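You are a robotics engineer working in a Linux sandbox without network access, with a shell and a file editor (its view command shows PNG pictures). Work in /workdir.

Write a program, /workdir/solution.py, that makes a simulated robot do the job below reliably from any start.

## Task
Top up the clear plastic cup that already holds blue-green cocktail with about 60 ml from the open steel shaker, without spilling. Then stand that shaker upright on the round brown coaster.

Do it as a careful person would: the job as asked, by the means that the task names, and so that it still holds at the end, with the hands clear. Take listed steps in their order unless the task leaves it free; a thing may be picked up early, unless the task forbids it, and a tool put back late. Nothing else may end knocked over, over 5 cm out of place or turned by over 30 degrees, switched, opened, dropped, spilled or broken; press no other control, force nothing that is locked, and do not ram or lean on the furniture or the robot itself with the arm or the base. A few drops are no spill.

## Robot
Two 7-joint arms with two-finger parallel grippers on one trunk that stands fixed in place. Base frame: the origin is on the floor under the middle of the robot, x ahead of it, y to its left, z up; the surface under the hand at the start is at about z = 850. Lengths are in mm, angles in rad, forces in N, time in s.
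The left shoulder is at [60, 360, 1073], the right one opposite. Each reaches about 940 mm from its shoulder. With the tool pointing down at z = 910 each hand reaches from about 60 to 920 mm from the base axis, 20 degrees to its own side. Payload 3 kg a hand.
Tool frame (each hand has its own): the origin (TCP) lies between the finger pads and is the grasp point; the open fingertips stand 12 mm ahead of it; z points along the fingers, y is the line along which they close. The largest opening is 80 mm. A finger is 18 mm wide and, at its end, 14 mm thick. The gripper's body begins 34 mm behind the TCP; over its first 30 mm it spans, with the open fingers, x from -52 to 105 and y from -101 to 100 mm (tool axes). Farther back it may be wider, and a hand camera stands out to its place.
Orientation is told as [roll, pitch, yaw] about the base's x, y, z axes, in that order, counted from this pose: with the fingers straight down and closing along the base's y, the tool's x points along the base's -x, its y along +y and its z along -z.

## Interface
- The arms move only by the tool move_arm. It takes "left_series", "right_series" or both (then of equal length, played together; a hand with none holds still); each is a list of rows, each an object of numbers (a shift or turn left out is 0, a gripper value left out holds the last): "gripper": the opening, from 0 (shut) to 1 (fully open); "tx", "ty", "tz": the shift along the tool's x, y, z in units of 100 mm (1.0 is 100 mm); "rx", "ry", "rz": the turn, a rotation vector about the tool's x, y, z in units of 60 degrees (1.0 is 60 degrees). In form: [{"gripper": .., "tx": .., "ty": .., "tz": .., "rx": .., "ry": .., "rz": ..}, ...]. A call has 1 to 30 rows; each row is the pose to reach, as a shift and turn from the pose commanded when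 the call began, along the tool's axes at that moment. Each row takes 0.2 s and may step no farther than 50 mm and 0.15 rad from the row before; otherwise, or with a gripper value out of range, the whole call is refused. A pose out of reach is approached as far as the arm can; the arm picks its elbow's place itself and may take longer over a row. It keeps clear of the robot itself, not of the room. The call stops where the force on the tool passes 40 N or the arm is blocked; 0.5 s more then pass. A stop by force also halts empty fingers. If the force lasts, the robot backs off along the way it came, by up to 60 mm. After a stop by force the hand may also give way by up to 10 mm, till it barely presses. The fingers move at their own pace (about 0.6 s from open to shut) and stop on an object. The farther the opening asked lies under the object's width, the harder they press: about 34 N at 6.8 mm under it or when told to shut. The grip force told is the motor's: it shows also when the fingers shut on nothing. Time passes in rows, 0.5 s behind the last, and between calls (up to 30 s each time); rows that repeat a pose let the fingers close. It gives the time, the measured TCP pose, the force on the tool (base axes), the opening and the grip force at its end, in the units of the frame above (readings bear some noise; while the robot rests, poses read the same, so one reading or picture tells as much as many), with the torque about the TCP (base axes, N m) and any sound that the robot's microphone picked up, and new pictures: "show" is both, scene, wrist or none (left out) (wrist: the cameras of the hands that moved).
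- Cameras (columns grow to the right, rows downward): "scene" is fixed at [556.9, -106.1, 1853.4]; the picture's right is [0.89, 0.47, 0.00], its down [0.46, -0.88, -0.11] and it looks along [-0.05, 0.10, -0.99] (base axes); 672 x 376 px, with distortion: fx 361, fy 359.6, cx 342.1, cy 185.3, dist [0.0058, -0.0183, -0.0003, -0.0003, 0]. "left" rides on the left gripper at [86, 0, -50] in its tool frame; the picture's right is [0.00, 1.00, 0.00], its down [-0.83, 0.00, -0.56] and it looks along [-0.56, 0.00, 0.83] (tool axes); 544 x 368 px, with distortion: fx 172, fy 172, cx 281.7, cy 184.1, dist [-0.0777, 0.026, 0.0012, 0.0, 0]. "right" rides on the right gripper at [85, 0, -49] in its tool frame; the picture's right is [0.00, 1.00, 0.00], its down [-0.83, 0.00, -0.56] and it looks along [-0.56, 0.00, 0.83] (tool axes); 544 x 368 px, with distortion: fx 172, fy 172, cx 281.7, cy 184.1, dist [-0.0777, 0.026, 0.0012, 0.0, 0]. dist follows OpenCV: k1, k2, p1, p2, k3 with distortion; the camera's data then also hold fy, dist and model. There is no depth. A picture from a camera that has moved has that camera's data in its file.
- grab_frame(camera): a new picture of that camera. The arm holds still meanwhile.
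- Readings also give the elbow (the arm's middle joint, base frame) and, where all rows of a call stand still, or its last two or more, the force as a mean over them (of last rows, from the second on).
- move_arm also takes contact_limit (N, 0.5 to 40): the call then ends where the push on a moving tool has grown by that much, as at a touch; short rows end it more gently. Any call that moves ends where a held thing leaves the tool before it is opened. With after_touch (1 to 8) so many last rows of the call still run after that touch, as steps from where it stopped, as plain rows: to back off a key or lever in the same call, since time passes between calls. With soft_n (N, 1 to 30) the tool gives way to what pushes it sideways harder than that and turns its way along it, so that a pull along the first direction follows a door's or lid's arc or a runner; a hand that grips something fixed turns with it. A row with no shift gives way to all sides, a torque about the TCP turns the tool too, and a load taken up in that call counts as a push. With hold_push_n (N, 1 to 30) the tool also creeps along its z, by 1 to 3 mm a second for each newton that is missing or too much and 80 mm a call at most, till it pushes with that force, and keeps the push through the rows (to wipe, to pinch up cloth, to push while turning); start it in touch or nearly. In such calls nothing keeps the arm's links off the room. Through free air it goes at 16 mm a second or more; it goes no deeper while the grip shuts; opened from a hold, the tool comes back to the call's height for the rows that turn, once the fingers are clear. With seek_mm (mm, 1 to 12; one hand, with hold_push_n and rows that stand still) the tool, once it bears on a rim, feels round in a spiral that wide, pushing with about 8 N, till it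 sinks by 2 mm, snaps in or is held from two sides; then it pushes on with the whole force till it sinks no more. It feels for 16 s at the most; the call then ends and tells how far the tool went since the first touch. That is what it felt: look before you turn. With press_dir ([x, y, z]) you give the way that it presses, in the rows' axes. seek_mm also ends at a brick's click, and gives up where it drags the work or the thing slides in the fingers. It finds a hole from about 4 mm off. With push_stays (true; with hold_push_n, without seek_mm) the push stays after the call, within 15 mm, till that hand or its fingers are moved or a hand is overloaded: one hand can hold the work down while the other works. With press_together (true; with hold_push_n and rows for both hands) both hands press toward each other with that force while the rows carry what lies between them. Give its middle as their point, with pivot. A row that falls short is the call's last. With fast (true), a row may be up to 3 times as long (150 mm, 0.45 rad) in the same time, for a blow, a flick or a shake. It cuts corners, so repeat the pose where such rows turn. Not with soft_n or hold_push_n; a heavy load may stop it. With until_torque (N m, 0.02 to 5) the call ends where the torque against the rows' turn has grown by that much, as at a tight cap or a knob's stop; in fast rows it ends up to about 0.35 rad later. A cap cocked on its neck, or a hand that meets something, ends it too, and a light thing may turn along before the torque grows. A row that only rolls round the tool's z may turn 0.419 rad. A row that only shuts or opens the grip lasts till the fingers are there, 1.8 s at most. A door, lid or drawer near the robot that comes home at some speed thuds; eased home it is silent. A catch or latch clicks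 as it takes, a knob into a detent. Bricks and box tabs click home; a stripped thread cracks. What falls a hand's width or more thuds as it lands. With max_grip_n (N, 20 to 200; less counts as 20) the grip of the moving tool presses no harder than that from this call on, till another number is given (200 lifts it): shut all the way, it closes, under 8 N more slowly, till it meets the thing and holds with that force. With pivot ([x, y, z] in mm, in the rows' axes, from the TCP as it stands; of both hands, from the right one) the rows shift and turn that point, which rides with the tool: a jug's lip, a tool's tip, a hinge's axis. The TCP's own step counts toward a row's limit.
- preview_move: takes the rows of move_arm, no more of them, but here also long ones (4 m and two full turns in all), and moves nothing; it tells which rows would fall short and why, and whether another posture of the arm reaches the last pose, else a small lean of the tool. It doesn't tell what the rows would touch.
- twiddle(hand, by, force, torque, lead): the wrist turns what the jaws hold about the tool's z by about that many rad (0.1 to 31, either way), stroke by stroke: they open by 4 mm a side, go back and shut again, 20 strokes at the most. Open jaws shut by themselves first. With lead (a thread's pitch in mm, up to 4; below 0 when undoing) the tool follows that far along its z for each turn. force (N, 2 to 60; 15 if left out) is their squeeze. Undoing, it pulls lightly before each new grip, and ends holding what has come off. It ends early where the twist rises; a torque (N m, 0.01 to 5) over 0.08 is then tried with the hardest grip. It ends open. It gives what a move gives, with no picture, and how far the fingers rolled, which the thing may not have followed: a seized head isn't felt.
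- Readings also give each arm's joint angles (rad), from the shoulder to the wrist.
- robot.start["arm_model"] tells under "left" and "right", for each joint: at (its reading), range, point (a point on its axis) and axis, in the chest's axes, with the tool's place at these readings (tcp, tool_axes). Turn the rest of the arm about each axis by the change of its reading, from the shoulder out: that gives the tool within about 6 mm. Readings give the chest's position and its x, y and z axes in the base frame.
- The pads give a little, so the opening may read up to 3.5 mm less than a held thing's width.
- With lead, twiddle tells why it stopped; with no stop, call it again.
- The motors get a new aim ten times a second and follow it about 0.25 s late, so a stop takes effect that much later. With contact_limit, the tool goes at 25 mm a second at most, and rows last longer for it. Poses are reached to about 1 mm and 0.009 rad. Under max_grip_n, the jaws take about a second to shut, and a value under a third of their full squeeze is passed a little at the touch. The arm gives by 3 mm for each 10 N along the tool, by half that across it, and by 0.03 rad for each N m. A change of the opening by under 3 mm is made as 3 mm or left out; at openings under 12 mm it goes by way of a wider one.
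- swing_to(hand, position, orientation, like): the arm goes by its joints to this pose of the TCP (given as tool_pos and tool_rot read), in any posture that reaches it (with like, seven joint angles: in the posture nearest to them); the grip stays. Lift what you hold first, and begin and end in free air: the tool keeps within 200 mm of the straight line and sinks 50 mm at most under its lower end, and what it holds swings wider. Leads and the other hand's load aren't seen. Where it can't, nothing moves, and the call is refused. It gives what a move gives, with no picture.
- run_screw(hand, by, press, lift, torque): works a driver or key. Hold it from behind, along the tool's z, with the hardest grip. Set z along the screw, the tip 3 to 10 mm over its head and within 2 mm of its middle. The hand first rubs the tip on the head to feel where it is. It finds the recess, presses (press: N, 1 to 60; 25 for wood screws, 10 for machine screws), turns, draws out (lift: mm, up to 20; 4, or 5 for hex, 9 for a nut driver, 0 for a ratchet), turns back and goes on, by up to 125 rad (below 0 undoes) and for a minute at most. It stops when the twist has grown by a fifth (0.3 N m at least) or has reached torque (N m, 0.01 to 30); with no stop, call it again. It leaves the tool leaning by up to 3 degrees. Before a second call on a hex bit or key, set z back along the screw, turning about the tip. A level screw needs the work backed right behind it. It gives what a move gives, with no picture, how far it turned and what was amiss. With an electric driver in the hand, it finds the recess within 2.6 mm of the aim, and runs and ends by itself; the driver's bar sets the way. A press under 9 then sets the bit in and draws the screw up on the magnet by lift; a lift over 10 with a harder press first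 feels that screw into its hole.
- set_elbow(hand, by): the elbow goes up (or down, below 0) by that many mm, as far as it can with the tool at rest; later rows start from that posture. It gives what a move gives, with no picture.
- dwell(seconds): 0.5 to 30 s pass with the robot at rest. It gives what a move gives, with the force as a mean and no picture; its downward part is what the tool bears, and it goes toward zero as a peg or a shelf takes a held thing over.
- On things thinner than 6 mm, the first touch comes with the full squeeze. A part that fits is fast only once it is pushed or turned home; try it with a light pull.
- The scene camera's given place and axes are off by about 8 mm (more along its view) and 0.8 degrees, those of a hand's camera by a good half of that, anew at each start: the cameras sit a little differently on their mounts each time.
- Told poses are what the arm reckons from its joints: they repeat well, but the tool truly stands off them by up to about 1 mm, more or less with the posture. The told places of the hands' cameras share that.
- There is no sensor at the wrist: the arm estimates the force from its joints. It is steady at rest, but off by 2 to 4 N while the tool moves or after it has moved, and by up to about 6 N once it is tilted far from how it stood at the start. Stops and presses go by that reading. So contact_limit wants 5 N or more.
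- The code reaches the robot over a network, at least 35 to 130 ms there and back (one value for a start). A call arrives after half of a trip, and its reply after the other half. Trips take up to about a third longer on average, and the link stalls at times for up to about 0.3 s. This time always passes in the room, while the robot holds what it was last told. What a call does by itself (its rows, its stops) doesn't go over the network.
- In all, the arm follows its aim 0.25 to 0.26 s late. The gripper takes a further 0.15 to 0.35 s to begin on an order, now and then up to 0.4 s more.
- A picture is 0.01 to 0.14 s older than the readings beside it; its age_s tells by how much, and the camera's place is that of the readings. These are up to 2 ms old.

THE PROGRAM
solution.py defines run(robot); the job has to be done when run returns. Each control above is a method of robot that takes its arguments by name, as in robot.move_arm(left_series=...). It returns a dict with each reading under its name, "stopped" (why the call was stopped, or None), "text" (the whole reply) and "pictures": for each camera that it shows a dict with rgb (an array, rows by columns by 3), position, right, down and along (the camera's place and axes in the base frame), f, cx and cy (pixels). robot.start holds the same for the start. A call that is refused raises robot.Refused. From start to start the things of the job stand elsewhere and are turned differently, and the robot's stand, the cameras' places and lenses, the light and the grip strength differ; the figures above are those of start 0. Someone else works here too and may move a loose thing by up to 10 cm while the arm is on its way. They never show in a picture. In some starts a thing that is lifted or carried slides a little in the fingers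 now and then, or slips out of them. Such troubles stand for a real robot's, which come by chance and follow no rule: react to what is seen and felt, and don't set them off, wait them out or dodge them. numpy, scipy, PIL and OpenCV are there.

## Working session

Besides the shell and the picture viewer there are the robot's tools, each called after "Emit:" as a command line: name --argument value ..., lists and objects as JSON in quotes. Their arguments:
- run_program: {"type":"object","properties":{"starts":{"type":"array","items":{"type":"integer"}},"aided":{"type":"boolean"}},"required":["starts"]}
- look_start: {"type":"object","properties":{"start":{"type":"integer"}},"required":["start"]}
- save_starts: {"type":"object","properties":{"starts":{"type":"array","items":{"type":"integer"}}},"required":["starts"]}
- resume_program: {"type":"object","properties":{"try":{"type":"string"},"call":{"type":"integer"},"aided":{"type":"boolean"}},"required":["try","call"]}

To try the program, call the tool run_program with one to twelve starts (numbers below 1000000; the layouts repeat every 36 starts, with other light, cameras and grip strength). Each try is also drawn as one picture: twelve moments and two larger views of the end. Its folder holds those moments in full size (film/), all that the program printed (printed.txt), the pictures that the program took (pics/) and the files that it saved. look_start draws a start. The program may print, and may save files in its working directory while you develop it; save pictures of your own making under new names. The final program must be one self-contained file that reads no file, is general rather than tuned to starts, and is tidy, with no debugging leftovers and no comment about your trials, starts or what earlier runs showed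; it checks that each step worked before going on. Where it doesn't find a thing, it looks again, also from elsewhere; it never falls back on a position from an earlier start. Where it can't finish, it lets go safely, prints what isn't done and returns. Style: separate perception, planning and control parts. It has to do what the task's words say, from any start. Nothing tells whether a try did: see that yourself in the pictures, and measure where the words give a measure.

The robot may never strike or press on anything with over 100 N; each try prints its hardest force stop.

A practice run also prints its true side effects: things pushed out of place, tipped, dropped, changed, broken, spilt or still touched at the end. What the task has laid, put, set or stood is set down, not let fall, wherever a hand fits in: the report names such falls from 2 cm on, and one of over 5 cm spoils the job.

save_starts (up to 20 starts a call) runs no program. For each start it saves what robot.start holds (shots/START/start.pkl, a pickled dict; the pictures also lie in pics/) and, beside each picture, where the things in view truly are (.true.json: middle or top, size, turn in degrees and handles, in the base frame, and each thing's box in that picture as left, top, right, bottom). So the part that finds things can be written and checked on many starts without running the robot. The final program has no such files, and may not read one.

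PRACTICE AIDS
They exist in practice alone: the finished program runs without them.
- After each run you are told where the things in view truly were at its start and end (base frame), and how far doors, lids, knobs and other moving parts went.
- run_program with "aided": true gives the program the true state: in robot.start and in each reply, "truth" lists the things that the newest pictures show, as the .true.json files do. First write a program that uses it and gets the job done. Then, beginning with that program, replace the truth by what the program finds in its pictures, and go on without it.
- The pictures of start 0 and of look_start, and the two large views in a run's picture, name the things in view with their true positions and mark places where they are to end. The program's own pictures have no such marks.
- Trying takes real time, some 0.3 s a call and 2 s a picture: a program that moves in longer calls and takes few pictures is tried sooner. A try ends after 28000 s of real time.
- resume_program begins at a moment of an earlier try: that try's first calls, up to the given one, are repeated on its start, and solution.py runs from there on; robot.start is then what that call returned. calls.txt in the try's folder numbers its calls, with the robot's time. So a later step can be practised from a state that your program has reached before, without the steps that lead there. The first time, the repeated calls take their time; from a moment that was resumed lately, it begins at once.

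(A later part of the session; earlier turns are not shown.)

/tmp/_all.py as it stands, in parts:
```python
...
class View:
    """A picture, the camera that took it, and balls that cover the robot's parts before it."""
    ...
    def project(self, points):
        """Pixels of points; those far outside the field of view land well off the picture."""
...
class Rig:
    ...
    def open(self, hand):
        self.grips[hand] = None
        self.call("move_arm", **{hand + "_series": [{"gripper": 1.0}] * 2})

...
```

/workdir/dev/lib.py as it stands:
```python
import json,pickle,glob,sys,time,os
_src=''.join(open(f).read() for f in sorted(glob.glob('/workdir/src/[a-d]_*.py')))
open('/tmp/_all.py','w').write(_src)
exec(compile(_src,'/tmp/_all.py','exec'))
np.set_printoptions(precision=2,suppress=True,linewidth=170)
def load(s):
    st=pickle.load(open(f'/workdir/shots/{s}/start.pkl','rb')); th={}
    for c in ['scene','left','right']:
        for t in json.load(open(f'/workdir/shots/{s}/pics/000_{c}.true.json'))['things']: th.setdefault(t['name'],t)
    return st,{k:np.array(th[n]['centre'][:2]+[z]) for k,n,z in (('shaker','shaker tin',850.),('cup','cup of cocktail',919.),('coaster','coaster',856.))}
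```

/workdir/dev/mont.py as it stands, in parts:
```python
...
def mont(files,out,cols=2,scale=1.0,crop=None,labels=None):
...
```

Emit:
run_program --starts '[0,1,2,3,4,5]' --aided true

```text
start 0: the program ran to its end; ended at 83 s after 75 calls; force stops 0; side effects: none; picture: runs/008_start0/film.png
truly, at the start (base frame, mm): shaker tin middle [583.0, -94.0, 920.0], turned 129.0 degrees; cup of cocktail middle [656.0, -252.0, 882.0], turned -90.0 degrees; coaster middle [548.0, 167.0, 853.0], turned 141.0 degrees; fifth lane button middle [408.0, -310.0, 853.0], slid to -0.0 (shut 0.0, open 3.0); fifth lane carriage middle [634.0, -258.0, 843.0], slid to 600.0 (shut 0.0, open 674.0); third lane button middle [388.0, 292.0, 853.0], slid to -0.0 (shut 0.0, open 3.0); fourth lane button middle [384.0, -6.0, 853.0], slid to -0.0 (shut 0.0, open 3.0)
truly, at the end (base frame, mm): shaker tin middle [554.0, 175.0, 926.0], turned 139.0 degrees; cup of cocktail middle [656.0, -252.0, 882.0], turned -90.0 degrees; coaster middle [548.0, 167.0, 853.0], turned 141.0 degrees; second lane button middle [424.0, 574.0, 853.0], slid to -0.0 (shut 0.0, open 3.0); sixth lane button middle [442.0, -605.0, 853.0], slid to -0.0 (shut 0.0, open 3.0); fifth lane button middle [408.0, -310.0, 853.0], slid to -0.0 (shut 0.0, open 3.0); third lane button middle [388.0, 292.0, 853.0], slid to -0.0 (shut 0.0, open 3.0)
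truly, parts that move: fifth lane button slides from 0 (shut) to 3 (open) mm: -0 at the start, -0 to -0 on the way, -0 at the end; fifth lane carriage slides from 0 (shut) to 674 (open) mm: 600 at the start, 600 to 600 on the way, 600 at the end; third lane button slides from 0 (shut) to 3 (open) mm: -0 at the start, -0 to -0 on the way, -0 at the end; fourth lane button slides from 0 (shut) to 3 (open) mm: -0 at the start, -0 to -0 on the way, -0 at the end; sixth lane button slides from 0 (shut) to 3 (open) mm: -0 at the start, -0 to -0 on the way, -0 at the end; second lane button slides from 0 (shut) to 3 (open) mm: -0 at the start, -0 to -0 on the way, -0 at the end
0.91,  0.83]), 'place': np.float64(-1.2496654071529014), 'to_spot': np.float64(30.0)}
fit Fit(values=array([582.6 , -94.11, 991.34]), share=np.float64(0.9555555555555556))
fit Fit(values=array([582.91, -93.7 , 990.82]), share=np.float64(0.9111111111111111))
{'joints': array([ 0.13, -0.18, -0.32,  2.58,  1.58,  1.38,  0.73]), 'foot': array([ 751.81, -169.66,  880.  ]), 'azimuth': np.float64(-1.306332056074868), 'cost': np.float64(0.5882595529523187), 'pour': np.float64(-1.3063320560748681), 'aside': np.float64(-1.0471975511965976), 'to_cup': np.float64(30.0), 'upright': array([ 0.57,  1.01, -0.04,  1.18,  2.06,  0.9 ,  0.83]), 'place': np.float64(-1.2496654071529014), 'to_spot': np.float64(30.0)} Lookout(entry=array([-0.  , -0.22, -0.16,  2.58,  1.38,  0.68,  1.07]), above=(array([ 547.29, -376.27, 1021.68]), array([[ 0.43,  0.71,  0.56],
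       [ 0.44, -0.71,  0.56],
       [ 0.79,  0.  , -0.62]])), post=(array([ 575.5 , -347.91,  911.68]), array([[ 0.43,  0.71,  0.56],
       [ 0.44, -0.71,  0.56],
       [ 0.79,  0.  , -0.62]])))
drink Fit(values=array([ 654.62, -256.56,  870.98]), share=np.float64(0.36666666666666664)) [ 672.47 -249.42  872.  ]
t 40.1 tilt 52.5 ml 0.1 rate 0.1 share 0.37
t 41.1 tilt 55.0 ml 0.5 rate 0.3 share 0.37
t 42.2 tilt 57.5 ml 0.7 rate 0.2 share 0.37
t 43.2 tilt 60.0 ml 0.5 rate -0.2 share 0.37
t 44.2 tilt 62.5 ml 0.7 rate 0.2 share 0.37
t 45.2 tilt 65.0 ml 0.7 rate 0.0 share 0.37
t 46.8 tilt 67.5 ml 0.8 rate 0.1 share 0.38
t 47.9 tilt 70.0 ml 0.7 rate -0.1 share 0.37
t 48.9 tilt 72.5 ml 0.9 rate 0.2 share 0.38
t 49.9 tilt 75.0 ml 0.6 rate -0.3 share 0.38
t 50.9 tilt 77.5 ml 0.7 rate 0.1 share 0.36
t 51.9 tilt 80.0 ml 12.7 rate 12.1 share 0.35
t 52.7 tilt 81.2 ml 26.2 rate 16.9 share 0.39
t 53.5 tilt 82.4 ml 35.9 rate 12.0 share 0.42
t 54.5 tilt 83.6 ml 47.1 rate 11.2 share 0.40
t 55.4 tilt 84.8 ml 56.6 rate 10.5 share 0.45
back (Fit(values=array([ 654.63, -256.56,  892.47]), share=np.float64(0.48333333333333334)), np.float64(60.16176984991969))
end Fit(values=array([ 654.63, -256.56,  893.02]), share=np.float64(0.48333333333333334)) 61.884881864514696
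## 70 move_arm stopped in row 12 (left hand): the force on the tool changed by as much as was asked; the commanded pose now lies on the row's line, as far along as the tool got []
stopped in row 12 (left hand): the force on the tool changed by as much as was asked; the commanded pose now lies on the row's line, as far along as the tool got
[0.1, 1.6, -0.9] [[553.71 174.52 856.23]]

start 1: the program ran to its end; ended at 88 s after 75 calls; force stops 0; side effects: none; picture: runs/008_start1/film.png
truly, at the start (base frame, mm): shaker tin middle [749.0, -72.0, 920.0], turned -48.0 degrees; cup of cocktail middle [656.0, -252.0, 882.0], turned -90.0 degrees; coaster middle [702.0, 175.0, 853.0], turned 90.0 degrees; fifth lane carriage middle [634.0, -258.0, 843.0], slid to 600.0 (shut 0.0, open 674.0); fifth lane button middle [408.0, -310.0, 853.0], slid to -0.0 (shut 0.0, open 3.0); third lane button middle [388.0, 292.0, 853.0], slid to -0.0 (shut 0.0, open 3.0); sixth lane button middle [442.0, -605.0, 853.0], slid to -0.0 (shut 0.0, open 3.0)
truly, at the end (base frame, mm): shaker tin middle [696.0, 168.0, 926.0], turned -53.0 degrees; cup of cocktail middle [656.0, -252.0, 882.0], turned -90.0 degrees; coaster middle [702.0, 175.0, 853.0], turned 90.0 degrees; second lane button middle [424.0, 574.0, 853.0], slid to -0.0 (shut 0.0, open 3.0); sixth lane button middle [442.0, -605.0, 853.0], slid to -0.0 (shut 0.0, open 3.0); fifth lane button middle [408.0, -310.0, 853.0], slid to -0.0 (shut 0.0, open 3.0); third lane button middle [388.0, 292.0, 853.0], slid to -0.0 (shut 0.0, open 3.0)
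truly, parts that move: fifth lane carriage slides from 0 (shut) to 674 (open) mm: 600 at the start, 600 to 600 on the way, 600 at the end; fifth lane button slides from 0 (shut) to 3 (open) mm: -0 at the start, -0 to -0 on the way, -0 at the end; third lane button slides from 0 (shut) to 3 (open) mm: -0 at the start, -0 to -0 on the way, -0 at the end; sixth lane button slides from 0 (shut) to 3 (open) mm: -0 at the start, -0 to -0 on the way, -0 at the end; second lane button slides from 0 (shut) to 3 (open) mm: -0 at the start, -0 to -0 on the way, -0 at the end; fourth lane button slides from 0 (shut) to 3 (open) mm: -0 at the start, -0 to -0 on the way, -0 at the end
0.97, 0.14, 1.26, 1.98, 0.85, 0.75]), 'place': np.float64(-1.3263384937891292), 'to_spot': np.float64(30.0)}
fit Fit(values=array([749.24, -70.19, 990.46]), share=np.float64(0.9222222222222223))
fit Fit(values=array([749.81, -70.8 , 990.35]), share=np.float64(0.9222222222222223))
{'joints': array([-0.06,  0.3 , -0.13,  2.  ,  1.58,  1.49,  0.85]), 'foot': array([ 730.26, -175.2 ,  880.  ]), 'azimuth': np.float64(-1.3291295141808297), 'cost': np.float64(0.5842245412532707), 'pour': np.float64(-1.3291295141808295), 'aside': np.float64(-1.0471975511965976), 'to_cup': np.float64(30.0), 'upright': array([0.47, 0.97, 0.14, 1.26, 1.98, 0.85, 0.75]), 'place': np.float64(-1.3263384937891292), 'to_spot': np.float64(30.0)} Lookout(entry=array([ 0.15, -0.21, -0.32,  2.6 ,  1.86,  0.91,  0.7 ]), above=(array([ 563.  , -335.29, 1051.47]), array([[ 0.19,  0.69,  0.7 ],
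       [ 0.18, -0.72,  0.67],
       [ 0.97,  0.  , -0.26]])), post=(array([ 591.85, -307.58,  941.47]), array([[ 0.19,  0.69,  0.7 ],
       [ 0.18, -0.72,  0.67],
       [ 0.97,  0.  , -0.26]])))
drink Fit(values=array([ 654.6 , -253.52,  871.09]), share=np.float64(0.425)) [ 649.12 -253.13  872.  ]
t 40.9 tilt 52.5 ml 0.3 rate 0.3 share 0.42
t 42.1 tilt 55.0 ml 0.6 rate 0.2 share 0.42
t 43.3 tilt 57.5 ml 0.2 rate -0.3 share 0.42
t 44.4 tilt 60.0 ml 0.3 rate 0.1 share 0.42
t 45.7 tilt 62.5 ml 0.2 rate -0.1 share 0.42
t 47.0 tilt 65.0 ml 0.4 rate 0.2 share 0.42
t 48.2 tilt 67.5 ml 0.3 rate -0.1 share 0.42
t 50.0 tilt 70.0 ml 0.1 rate -0.1 share 0.42
t 51.1 tilt 72.5 ml 0.2 rate 0.1 share 0.42
t 52.3 tilt 75.0 ml 0.2 rate 0.0 share 0.42
t 53.5 tilt 77.5 ml 0.3 rate 0.1 share 0.38
t 54.6 tilt 80.0 ml 14.2 rate 12.6 share 0.41
t 55.7 tilt 81.2 ml 27.3 rate 11.9 share 0.43
t 56.9 tilt 82.4 ml 37.9 rate 8.8 share 0.45
t 57.9 tilt 83.6 ml 46.6 rate 8.8 share 0.41
t 58.8 tilt 84.8 ml 55.5 rate 9.9 share 0.47
back (Fit(values=array([ 654.6 , -253.52,  892.66]), share=np.float64(0.5083333333333333)), np.float64(60.48631113144179))
end Fit(values=array([ 654.6 , -253.52,  893.17]), share=np.float64(0.5083333333333333)) 62.06864627617321
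## 70 move_arm stopped in row 14 (left hand): the force on the tool changed by as much as was asked; the commanded pose now lies on the row's line, as far along as the tool got []
stopped in row 14 (left hand): the force on the tool changed by as much as was asked; the commanded pose now lies on the row's line, as far along as the tool got
[-2.3, -6.6, -0.9] [[695.88 168.75 856.01]]

start 2: the program ran to its end; ended at 32 s after 23 calls; force stops 0; side effects: shaker is still touched; picture: runs/008_start2/film.png
truly, at the start (base frame, mm): shaker tin middle [728.0, -203.0, 920.0], turned 172.0 degrees; cup of cocktail middle [706.0, -302.0, 882.0], turned -90.0 degrees; coaster middle [771.0, 119.0, 853.0], turned -14.0 degrees; fourth lane button middle [434.0, -56.0, 853.0], slid to -0.0 (shut 0.0, open 3.0); third lane button middle [438.0, 242.0, 853.0], slid to -0.0 (shut 0.0, open 3.0); fifth lane button middle [458.0, -360.0, 853.0], slid to -0.0 (shut 0.0, open 3.0)
truly, at the end (base frame, mm): shaker tin middle [762.0, -211.0, 951.0], turned 171.0 degrees; cup of cocktail middle [706.0, -302.0, 882.0], turned -90.0 degrees; coaster middle [771.0, 119.0, 853.0], turned -14.0 degrees; fifth lane carriage middle [684.0, -308.0, 843.0], slid to 600.0 (shut 0.0, open 674.0); fifth lane button middle [458.0, -360.0, 853.0], slid to -0.0 (shut 0.0, open 3.0); sixth lane button middle [492.0, -655.0, 853.0], slid to -0.0 (shut 0.0, open 3.0); fourth lane button middle [434.0, -56.0, 853.0], slid to -0.0 (shut 0.0, open 3.0)
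truly, parts that move: fourth lane button slides from 0 (shut) to 3 (open) mm: -0 at the start, -0 to -0 on the way, -0 at the end; third lane button slides from 0 (shut) to 3 (open) mm: -0 at the start, -0 to -0 on the way, -0 at the end; fifth lane button slides from 0 (shut) to 3 (open) mm: -0 at the start, -0 to -0 on the way, -0 at the end; sixth lane button slides from 0 (shut) to 3 (open) mm: -0 at the start, -0 to -0 on the way, -0 at the end; second lane button slides from 0 (shut) to 3 (open) mm: -0 at the start, -0 to -0 on the way, -0 at the end; fifth lane carriage slides from 0 (shut) to 674 (open) mm: 600 at the start, 600 to 600 on the way, 600 at the end
{'shaker': array([ 730.4, -211.4,  850. ]), 'cup': array([ 703.55, -306.73,  872.  ]), 'coaster': array([764.15, 118.55, 856.  ])} {'right': [array([ 4.24,  4.35, -0.96])], 'left': [array([ 6.52, -4.28, -6.06]), array([ 5.97, -3.92, -5.65])]}
left {'joints': array([ 0.12,  0.25, -0.09,  2.06,  1.93,  1.1 ,  0.78]), 'entry': array([0.5 , 0.5 , 0.14, 1.66, 2.35, 0.61, 0.58]), 'grasp': np.float64(-1.0549519598177777), 'azimuth': np.float64(-1.0649351727686018), 'cost': np.float64(0.7171190196722399), 'foot': array([ 761.52, -210.31,  880.  ]), 'elbow': np.float64(1.0), 'pour': np.float64(-1.064935172768602), 'aside': np.float64(-1.0471975511965976), 'to_cup': np.float64(30.0), 'upright': array([0.6 , 1.1 , 0.08, 0.99, 2.28, 0.57, 0.66]), 'place': np.float64(-1.0284856048876938), 'to_spot': np.float64(30.0)}
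fit Fit(values=array([ 727.47, -203.03,  991.88]), share=np.float64(0.9888888888888889))
fit Fit(values=array([ 727.37, -202.07,  991.78]), share=np.float64(0.9333333333333333))
{'joints': array([ 0.1 ,  0.25, -0.07,  2.06,  1.93,  1.1 ,  0.78]), 'foot': array([ 761.52, -210.31,  880.  ]), 'azimuth': np.float64(-1.0649351727686023), 'cost': np.float64(0.5996577481219703), 'pour': np.float64(-1.064935172768602), 'aside': np.float64(-1.0471975511965976), 'to_cup': np.float64(30.0), 'upright': array([0.59, 1.1 , 0.1 , 0.99, 2.28, 0.56, 0.65]), 'place': np.float64(-1.0284856048876938), 'to_spot': np.float64(30.0)} Lookout(entry=array([-0.09,  0.08, -0.33,  2.21,  1.12,  1.08,  1.01]), above=(array([ 606.04, -460.81, 1028.47]), array([[ 0.32,  0.86,  0.41],
       [ 0.53, -0.52,  0.68],
       [ 0.79,  0.  , -0.62]])), post=(array([ 626.65, -426.53,  918.47]), array([[ 0.32,  0.86,  0.41],
       [ 0.53, -0.52,  0.68],
       [ 0.79,  0.  , -0.62]])))
drink Fit(values=array([ 711.55, -294.73,  872.  ]), share=0.0) [ 703.55 -306.73  872.  ]
Traceback (most recent call last):
  File "solution.py", line 1150, in run
    try: _run(spy)
         ~~~~^^^^^
  File "solution.py", line 1132, in run
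    Job(robot).run()
    ~~~~~~~~~~~~~~^^
  File "solution.py", line 1125, in run
    self.pour(hand, plan, lookout)
    ~~~~~~~~~^^^^^^^^^^^^^^^^^^^^^
  File "solution.py", line 1063, in pour
    raise Trouble("the cup is no longer where it was")
<run_path>.Trouble: the cup is no longer where it was

start 3: the program ran to its end; ended at 37 s after 23 calls; force stops 0; side effects: shaker is still touched; picture: runs/008_start3/film.png
truly, at the start (base frame, mm): shaker tin middle [613.0, -149.0, 920.0], turned 25.0 degrees; cup of cocktail middle [706.0, -302.0, 882.0], turned -90.0 degrees; coaster middle [716.0, 70.0, 853.0], turned -178.0 degrees; fifth lane button middle [458.0, -360.0, 853.0], slid to -0.0 (shut 0.0, open 3.0); fifth lane carriage middle [684.0, -308.0, 843.0], slid to 600.0 (shut 0.0, open 674.0); third lane button middle [438.0, 242.0, 853.0], slid to -0.0 (shut 0.0, open 3.0); fourth lane button middle [434.0, -56.0, 853.0], slid to -0.0 (shut 0.0, open 3.0)
truly, at the end (base frame, mm): shaker tin middle [762.0, -207.0, 949.0], turned 37.0 degrees; cup of cocktail middle [706.0, -302.0, 882.0], turned -90.0 degrees; coaster middle [716.0, 70.0, 853.0], turned -178.0 degrees; fifth lane carriage middle [684.0, -308.0, 843.0], slid to 600.0 (shut 0.0, open 674.0); fifth lane button middle [458.0, -360.0, 853.0], slid to -0.0 (shut 0.0, open 3.0); fourth lane button middle [434.0, -56.0, 853.0], slid to -0.0 (shut 0.0, open 3.0)
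truly, parts that move: fifth lane button slides from 0 (shut) to 3 (open) mm: -0 at the start, -0 to -0 on the way, -0 at the end; fifth lane carriage slides from 0 (shut) to 674 (open) mm: 600 at the start, 600 to 600 on the way, 600 at the end; third lane button slides from 0 (shut) to 3 (open) mm: -0 at the start, -0 to -0 on the way, -0 at the end; fourth lane button slides from 0 (shut) to 3 (open) mm: -0 at the start, -0 to -0 on the way, -0 at the end; sixth lane button slides from 0 (shut) to 3 (open) mm: -0 at the start, -0 to -0 on the way, -0 at the end; second lane button slides from 0 (shut) to 3 (open) mm: -0 at the start, -0 to -0 on the way, -0 at the end
{'shaker': array([ 613.8 , -149.12,  850.  ]), 'cup': array([ 703.85, -302.55,  872.  ]), 'coaster': array([712.95,  73.42, 856.  ])} {'right': [array([ 2.43, -0.16, -3.91]), array([ 2.57, -0.22, -3.62])], 'left': [array([-2.35,  1.31,  5.09]), array([-2.07,  1.59,  5.26])]}
left {'joints': array([ 0.45,  0.18, -0.37,  2.17,  1.95,  1.16,  0.77]), 'entry': array([ 0.68,  0.2 , -0.16,  2.13,  2.16,  0.95,  0.67]), 'grasp': np.float64(-1.2670751838359358), 'azimuth': np.float64(-1.0615923068848672), 'cost': np.float64(0.7017922445761492), 'foot': array([ 761.49, -205.94,  880.  ]), 'elbow': np.float64(1.0), 'pour': np.float64(-1.0615923068848672), 'aside': np.float64(-1.0471975511965976), 'to_cup': np.float64(30.0), 'upright': array([ 0.73,  1.08, -0.16,  1.04,  2.42,  0.65,  0.73]), 'place': np.float64(-1.111706821082443), 'to_spot': np.float64(30.0)}
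fit Fit(values=array([ 613.27, -148.99,  990.88]), share=np.float64(0.9888888888888889))
fit Fit(values=array([ 612.45, -147.7 ,  990.38]), share=np.float64(0.9555555555555556))
{'joints': array([ 0.42,  0.18, -0.33,  2.17,  1.94,  1.16,  0.77]), 'foot': array([ 761.49, -205.94,  880.  ]), 'azimuth': np.float64(-1.061592306884867), 'cost': np.float64(0.5929605948004458), 'pour': np.float64(-1.0615923068848672), 'aside': np.float64(-1.0471975511965976), 'to_cup': np.float64(30.0), 'upright': array([ 0.72,  1.08, -0.13,  1.04,  2.4 ,  0.64,  0.72]), 'place': np.float64(-1.111706821082443), 'to_spot': np.float64(30.0)} Lookout(entry=array([-0.09,  0.09, -0.31,  2.2 ,  1.13,  1.08,  1.02]), above=(array([ 612.37, -456.76, 1027.89]), array([[ 0.32,  0.86,  0.4 ],
       [ 0.53, -0.51,  0.68],
       [ 0.79,  0.  , -0.62]])), post=(array([ 632.87, -422.41,  917.89]), array([[ 0.32,  0.86,  0.4 ],
       [ 0.53, -0.51,  0.68],
       [ 0.79,  0.  , -0.62]])))
drink Fit(values=array([ 711.85, -298.55,  872.  ]), share=0.0) [ 703.85 -302.55  872.  ]
Traceback (most recent call last):
  File "solution.py", line 1150, in run
    try: _run(spy)
         ~~~~^^^^^
  File "solution.py", line 1132, in run
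    Job(robot).run()
    ~~~~~~~~~~~~~~^^
  File "solution.py", line 1125, in run
    self.pour(hand, plan, lookout)
    ~~~~~~~~~^^^^^^^^^^^^^^^^^^^^^
  File "solution.py", line 1063, in pour
    raise Trouble("the cup is no longer where it was")
<run_path>.Trouble: the cup is no longer where it was

start 4: the program ran to its end; ended at 81 s after 75 calls; force stops 0; side effects: none; picture: runs/008_start4/film.png
truly, at the start (base frame, mm): shaker tin middle [772.0, -86.0, 920.0], turned 32.0 degrees; cup of cocktail middle [756.0, -252.0, 882.0], turned -90.0 degrees; coaster middle [666.0, 157.0, 853.0], turned -103.0 degrees; fifth lane button middle [508.0, -310.0, 853.0], slid to -0.0 (shut 0.0, open 3.0); fifth lane carriage middle [734.0, -258.0, 843.0], slid to 600.0 (shut 0.0, open 674.0); sixth lane button middle [542.0, -605.0, 853.0], slid to -0.0 (shut 0.0, open 3.0); third lane button middle [488.0, 292.0, 853.0], slid to -0.0 (shut 0.0, open 3.0)
truly, at the end (base frame, mm): shaker tin middle [664.0, 144.0, 926.0], turned 21.0 degrees; cup of cocktail middle [756.0, -252.0, 882.0], turned -90.0 degrees; coaster middle [666.0, 157.0, 853.0], turned -103.0 degrees; second lane button middle [524.0, 574.0, 853.0], slid to -0.0 (shut 0.0, open 3.0); fifth lane button middle [508.0, -310.0, 853.0], slid to -0.0 (shut 0.0, open 3.0); sixth lane button middle [542.0, -605.0, 853.0], slid to -0.0 (shut 0.0, open 3.0); third lane button middle [488.0, 292.0, 853.0], slid to -0.0 (shut 0.0, open 3.0)
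truly, parts that move: fifth lane button slides from 0 (shut) to 3 (open) mm: -0 at the start, -0 to -0 on the way, -0 at the end; fifth lane carriage slides from 0 (shut) to 674 (open) mm: 600 at the start, 600 to 600 on the way, 600 at the end; sixth lane button slides from 0 (shut) to 3 (open) mm: -0 at the start, -0 to -0 on the way, -0 at the end; third lane button slides from 0 (shut) to 3 (open) mm: -0 at the start, -0 to -0 on the way, -0 at the end; second lane button slides from 0 (shut) to 3 (open) mm: -0 at the start, -0 to -0 on the way, -0 at the end; fourth lane button slides from 0 (shut) to 3 (open) mm: -0 at the start, -0 to -0 on the way, -0 at the end
 , 0.26, 0.84, 2.11, 0.47, 0.68]), 'place': np.float64(-1.0253019088358961), 'to_spot': np.float64(30.0)}
fit Fit(values=array([773.05, -83.4 , 991.06]), share=np.float64(0.9888888888888889))
fit Fit(values=array([773.23, -85.49, 990.81]), share=np.float64(0.8444444444444444))
{'joints': array([-0.25,  0.  ,  0.21,  2.38,  1.89,  1.16,  0.71]), 'foot': array([ 812.26, -164.  ,  880.  ]), 'azimuth': np.float64(-0.9889459570514098), 'cost': np.float64(0.5854989317350958), 'pour': np.float64(-0.9889459570514099), 'aside': np.float64(-1.0471975511965976), 'to_cup': np.float64(30.0), 'upright': array([0.46, 1.19, 0.25, 0.84, 2.12, 0.47, 0.68]), 'place': np.float64(-1.0253019088358961), 'to_spot': np.float64(30.0)} Lookout(entry=array([-0.15,  0.23, -0.19,  1.97,  1.1 ,  1.13,  1.1 ]), above=(array([ 678.52, -430.43, 1043.6 ]), array([[ 0.28,  0.89,  0.35],
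       [ 0.55, -0.45,  0.7 ],
       [ 0.79, -0.  , -0.62]])), post=(array([ 696.47, -394.69,  933.6 ]), array([[ 0.28,  0.89,  0.35],
       [ 0.55, -0.45,  0.7 ],
       [ 0.79, -0.  , -0.62]])))
drink Fit(values=array([ 750.42, -263.71,  874.63]), share=np.float64(0.275)) [ 761.78 -264.54  872.  ]
t 36.9 tilt 52.5 ml 0.4 rate 0.4 share 0.28
t 38.0 tilt 55.0 ml 0.6 rate 0.2 share 0.28
t 39.1 tilt 57.5 ml 1.2 rate 0.5 share 0.28
t 40.2 tilt 60.0 ml 1.4 rate 0.2 share 0.28
t 41.3 tilt 62.5 ml 1.2 rate -0.3 share 0.27
t 42.3 tilt 65.0 ml 1.4 rate 0.3 share 0.27
t 43.5 tilt 67.5 ml 1.5 rate 0.0 share 0.28
t 44.6 tilt 70.0 ml 1.3 rate -0.2 share 0.28
t 45.6 tilt 72.5 ml 1.4 rate 0.1 share 0.28
t 46.8 tilt 75.0 ml 1.3 rate -0.1 share 0.28
t 47.9 tilt 77.5 ml 1.3 rate -0.0 share 0.25
t 49.0 tilt 80.0 ml 14.1 rate 11.6 share 0.26
t 49.9 tilt 81.2 ml 26.4 rate 13.7 share 0.26
t 50.7 tilt 82.4 ml 36.1 rate 12.1 share 0.33
t 51.6 tilt 83.6 ml 46.7 rate 11.8 share 0.33
t 52.5 tilt 84.8 ml 57.0 rate 11.4 share 0.33
back (Fit(values=array([ 750.43, -263.71,  896.  ]), share=np.float64(0.36666666666666664)), np.float64(62.13329239712845))
end Fit(values=array([ 750.43, -263.71,  896.91]), share=np.float64(0.3416666666666667)) 65.12055505773766
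## 70 move_arm stopped in row 14 (left hand): the force on the tool changed by as much as was asked; the commanded pose now lies on the row's line, as far along as the tool got []
stopped in row 14 (left hand): the force on the tool changed by as much as was asked; the commanded pose now lies on the row's line, as far along as the tool got
[-0.2, -1.2, 2.9] [[662.82 145.96 855.01]]

start 5: the program ran to its end; ended at 71 s after 69 calls; force stops 0; side effects: shaker is still touched; picture: runs/008_start5/film.png
truly, at the start (base frame, mm): shaker tin middle [603.0, -132.0, 920.0], turned 83.0 degrees; cup of cocktail middle [706.0, -252.0, 882.0], turned -90.0 degrees; coaster middle [736.0, -80.0, 853.0], turned -56.0 degrees; fifth lane button middle [458.0, -310.0, 853.0], slid to -0.0 (shut 0.0, open 3.0); fourth lane button middle [434.0, -6.0, 853.0], slid to -0.0 (shut 0.0, open 3.0); third lane button middle [438.0, 292.0, 853.0], slid to -0.0 (shut 0.0, open 3.0); sixth lane button middle [492.0, -605.0, 853.0], slid to -0.0 (shut 0.0, open 3.0)
truly, at the end (base frame, mm): shaker tin middle [735.0, -91.0, 926.0], turned 81.0 degrees; cup of cocktail middle [706.0, -252.0, 882.0], turned -90.0 degrees; coaster middle [736.0, -80.0, 853.0], turned -56.0 degrees; fifth lane carriage middle [684.0, -258.0, 843.0], slid to 600.0 (shut 0.0, open 674.0); fourth lane button middle [434.0, -6.0, 853.0], slid to -0.0 (shut 0.0, open 3.0); fifth lane button middle [458.0, -310.0, 853.0], slid to -0.0 (shut 0.0, open 3.0); sixth lane button middle [492.0, -605.0, 853.0], slid to -0.0 (shut 0.0, open 3.0)
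truly, parts that move: fifth lane button slides from 0 (shut) to 3 (open) mm: -0 at the start, -0 to -0 on the way, -0 at the end; fourth lane button slides from 0 (shut) to 3 (open) mm: -0 at the start, -0 to -0 on the way, -0 at the end; third lane button slides from 0 (shut) to 3 (open) mm: -0 at the start, -0 to -0 on the way, -0 at the end; sixth lane button slides from 0 (shut) to 3 (open) mm: -0 at the start, -0 to -0 on the way, -0 at the end; second lane button slides from 0 (shut) to 3 (open) mm: -0 at the start, -0 to -0 on the way, -0 at the end; fifth lane carriage slides from 0 (shut) to 674 (open) mm: 600 at the start, 600 to 600 on the way, 600 at the end
676931922), 'cost': np.float64(0.5823371459056206), 'pour': np.float64(-1.2888252676931922), 'aside': np.float64(-1.0471975511965976), 'to_cup': np.float64(30.0), 'upright': array([ 0.67,  1.09, -0.25,  1.07,  2.17,  0.95,  0.92]), 'place': np.float64(-1.2762740213025268), 'to_spot': np.float64(30.0)} Lookout(entry=array([-0.04, -0.17, -0.14,  2.5 ,  1.34,  0.72,  1.11]), above=(array([ 570.14, -380.07, 1031.88]), array([[ 0.43,  0.72,  0.55],
       [ 0.44, -0.69,  0.57],
       [ 0.79,  0.  , -0.62]])), post=(array([ 597.85, -351.22,  921.88]), array([[ 0.43,  0.72,  0.55],
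       [ 0.44, -0.69,  0.57],
       [ 0.79,  0.  , -0.62]])))
drink Fit(values=array([ 697.59, -258.66,  875.1 ]), share=np.float64(0.26666666666666666)) [ 695.26 -249.94  872.  ]
t 41.0 tilt 52.5 ml -0.4 rate -0.4 share 0.26
t 42.1 tilt 55.0 ml -0.5 rate -0.1 share 0.27
t 43.2 tilt 57.5 ml -0.4 rate 0.1 share 0.27
t 44.3 tilt 60.0 ml -0.3 rate 0.0 share 0.26
t 46.0 tilt 62.5 ml -0.4 rate -0.0 share 0.26
t 47.1 tilt 65.0 ml -0.4 rate -0.0 share 0.27
t 48.2 tilt 67.5 ml -0.3 rate 0.1 share 0.27
t 49.2 tilt 70.0 ml -0.3 rate 0.0 share 0.26
t 50.3 tilt 72.5 ml -0.3 rate 0.0 share 0.27
t 51.4 tilt 75.0 ml -0.3 rate -0.0 share 0.27
t 52.5 tilt 77.5 ml -0.6 rate -0.2 share 0.27
t 53.6 tilt 80.0 ml 11.1 rate 10.6 share 0.29
t 54.5 tilt 81.2 ml 21.6 rate 11.7 share 0.33
t 55.4 tilt 82.4 ml 32.2 rate 11.8 share 0.33
t 56.4 tilt 83.6 ml 45.2 rate 13.0 share 0.34
t 57.3 tilt 84.8 ml 55.6 rate 11.5 share 0.38
back (Fit(values=array([ 697.6 , -258.66,  896.55]), share=np.float64(0.38333333333333336)), np.float64(62.71629607418037))
end Fit(values=array([ 697.6 , -258.66,  897.08]), share=np.float64(0.35)) 64.47182262013928
Traceback (most recent call last):
  File "solution.py", line 1150, in run
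    try: _run(spy)
         ~~~~^^^^^
  File "solution.py", line 1132, in run
    Job(robot).run()
    ~~~~~~~~~~~~~~^^
  File "solution.py", line 1128, in run
    self.set_down(hand, self.places["coaster"], placings.rows([0]))
    ~~~~~~~~~~~~~^^^^^^^^^^^^^^^^^^^^^^^^^^^^^^^^^^^^^^^^^^^^^^^^^^
  File "solution.py", line 1102, in set_down
    rig.move(hand, grip.upright_pose(spot + 8.0 * UP, plan["place"][0]), speed=40.0)
    ~~~~~~~~^^^^^^^^^^^^^^^^^^^^^^^^^^^^^^^^^^^^^^^^^^^^^^^^^^^^^^^^^^^^^^^^^^^^^^^^
  File "solution.py", line 883, in move
    raise Trouble(f"the {hand} hand did not get where it should ({stopped})")
<run_path>.Trouble: the left hand did not get where it should (the arm fell short)
```

```bash
cd /workdir; ls runs/008_start0 runs/008_start0/pics | head -80; cat runs/008_start0/calls.txt | cut -c1-150 | head -80
```

```text
runs/008_start0:
calls.txt
film
film.png
log.pkl
pics
printed.txt
solution.py

runs/008_start0/pics:
000_left.json
000_left.png
000_right.json
000_right.png
000_scene.json
000_scene.png
003_scene.json
003_scene.png
004_right.json
004_right.png
005_left.json
005_left.png
009_left.json
009_left.png
011_left.json
011_left.png
016_left.json
016_left.png
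018_left.json
018_left.png
021_left.json
021_left.png
023_left.json
023_left.png
027_right.json
027_right.png
030_left.json
030_left.png
032_right.json
032_right.png
034_right.json
034_right.png
036_right.json
036_right.png
038_right.json
038_right.png
041_right.json
041_right.png
043_right.json
043_right.png
045_right.json
045_right.png
047_right.json
047_right.png
049_right.json
049_right.png
052_right.json
052_right.png
054_right.json
054_right.png
056_right.json
056_right.png
058_right.json
058_right.png
060_right.json
060_right.png
062_right.json
062_right.png
065_right.json
065_right.png
067_right.json
067_right.png
068_left.json
068_left.png
071_right.json
071_right.png
074_scene.json
074_scene.png
075_right.json
075_right.png
1 1.3 s swing_to
2 3.1 s swing_to
3 3.2 s grab_frame
4 3.2 s grab_frame
5 3.3 s grab_frame
6 15.2 s swing_to
7 16.0 s move_arm
8 16.0 s grab_frame
9 18.0 s move_arm
10 18.1 s grab_frame
11 19.6 s move_arm
12 20.7 s move_arm
13 22.7 s move_arm
14 22.7 s grab_frame
15 24.8 s move_arm
16 24.8 s grab_frame
17 26.4 s move_arm
18 26.4 s grab_frame
19 30.7 s move_arm
20 30.8 s grab_frame
21 33.5 s swing_to
22 35.3 s move_arm
23 35.3 s grab_frame
24 39.1 s move_arm
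25 39.2 s grab_frame
26 40.1 s move_arm
27 40.2 s grab_frame
28 41.1 s move_arm
29 41.2 s grab_frame
30 42.2 s move_arm
31 42.2 s grab_frame
32 43.2 s move_arm
33 43.2 s grab_frame
34 44.2 s move_arm
35 44.2 s grab_frame
36 45.2 s move_arm
37 45.3 s grab_frame
38 46.8 s move_arm
39 46.9 s grab_frame
40 47.9 s move_arm
41 47.9 s grab_frame
42 48.9 s move_arm
43 48.9 s grab_frame
44 49.9 s move_arm
45 49.9 s grab_frame
46 50.9 s move_arm
47 50.9 s grab_frame
48 51.9 s move_arm
49 51.9 s grab_frame
50 52.7 s move_arm
51 52.8 s grab_frame
52 53.5 s move_arm
53 53.6 s grab_frame
54 54.5 s move_arm
55 54.6 s grab_frame
56 55.4 s move_arm
57 55.4 s grab_frame
58 56.4 s move_arm
59 56.4 s grab_frame
60 56.5 s grab_frame
61 60.9 s move_arm
62 60.9 s grab_frame
63 62.5 s move_arm
64 65.2 s swing_to
65 65.2 s grab_frame
66 65.3 s grab_frame
67 70.0 s move_arm
68 70.0 s grab_frame
69 71.6 s move_arm
70 74.6 s move_arm
71 75.7 s move_arm
72 77.9 s move_arm
73 80.1 s move_arm
74 80.1 s grab_frame
75 83.2 s swing_to
```

View /workdir/runs/008_start0/film.png

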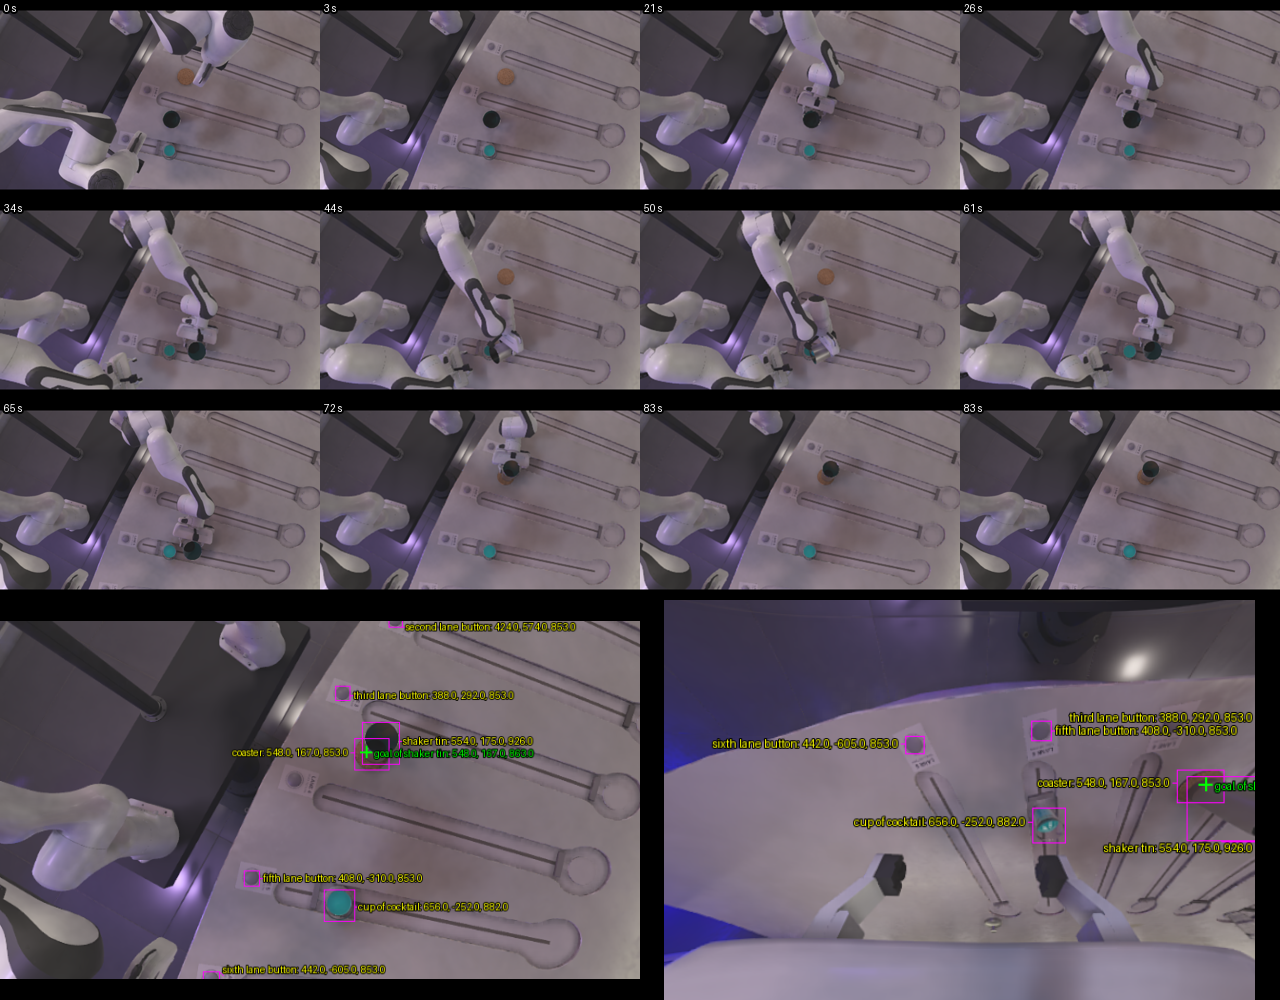

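```bash
cd /workdir; cat > dev/v1.py <<'E'
import sys; sys.path.insert(0,'dev')
from lib import *; from mont import mont
def log(r): return pickle.load(open(f'/workdir/runs/{r}/log.pkl','rb'))
ims=[];labs=[]
for s in range(6):
    L=log(f'008_start{s}')
    for i in (23,):
        p=L[i][2]['pictures']; c=list(p)[0]; ims.append(p[c]['rgb'][...,::-1].copy()); labs.append(f'{s} {i}')
mont(ims,'/tmp/a.png',3,1.0,labels=labs)
L=log('008_start0'); ims=[];labs=[]
for i in (23,41,47,49,51,53,55,57,59,62):
    p=L[i][2]['pictures']; c=list(p)[0]; v=View(p[c]); u=v.project(np.array([656,-252,900.])).astype(int)
    ims.append(p[c]['rgb'][max(0,u[1]-80):u[1]+60,u[0]-70:u[0]+70,::-1].copy()); labs.append(i)
mont(ims,'/tmp/b.png',5,2.5,labels=labs)
E
python3 dev/v1.py
```

```text
(no output)
```

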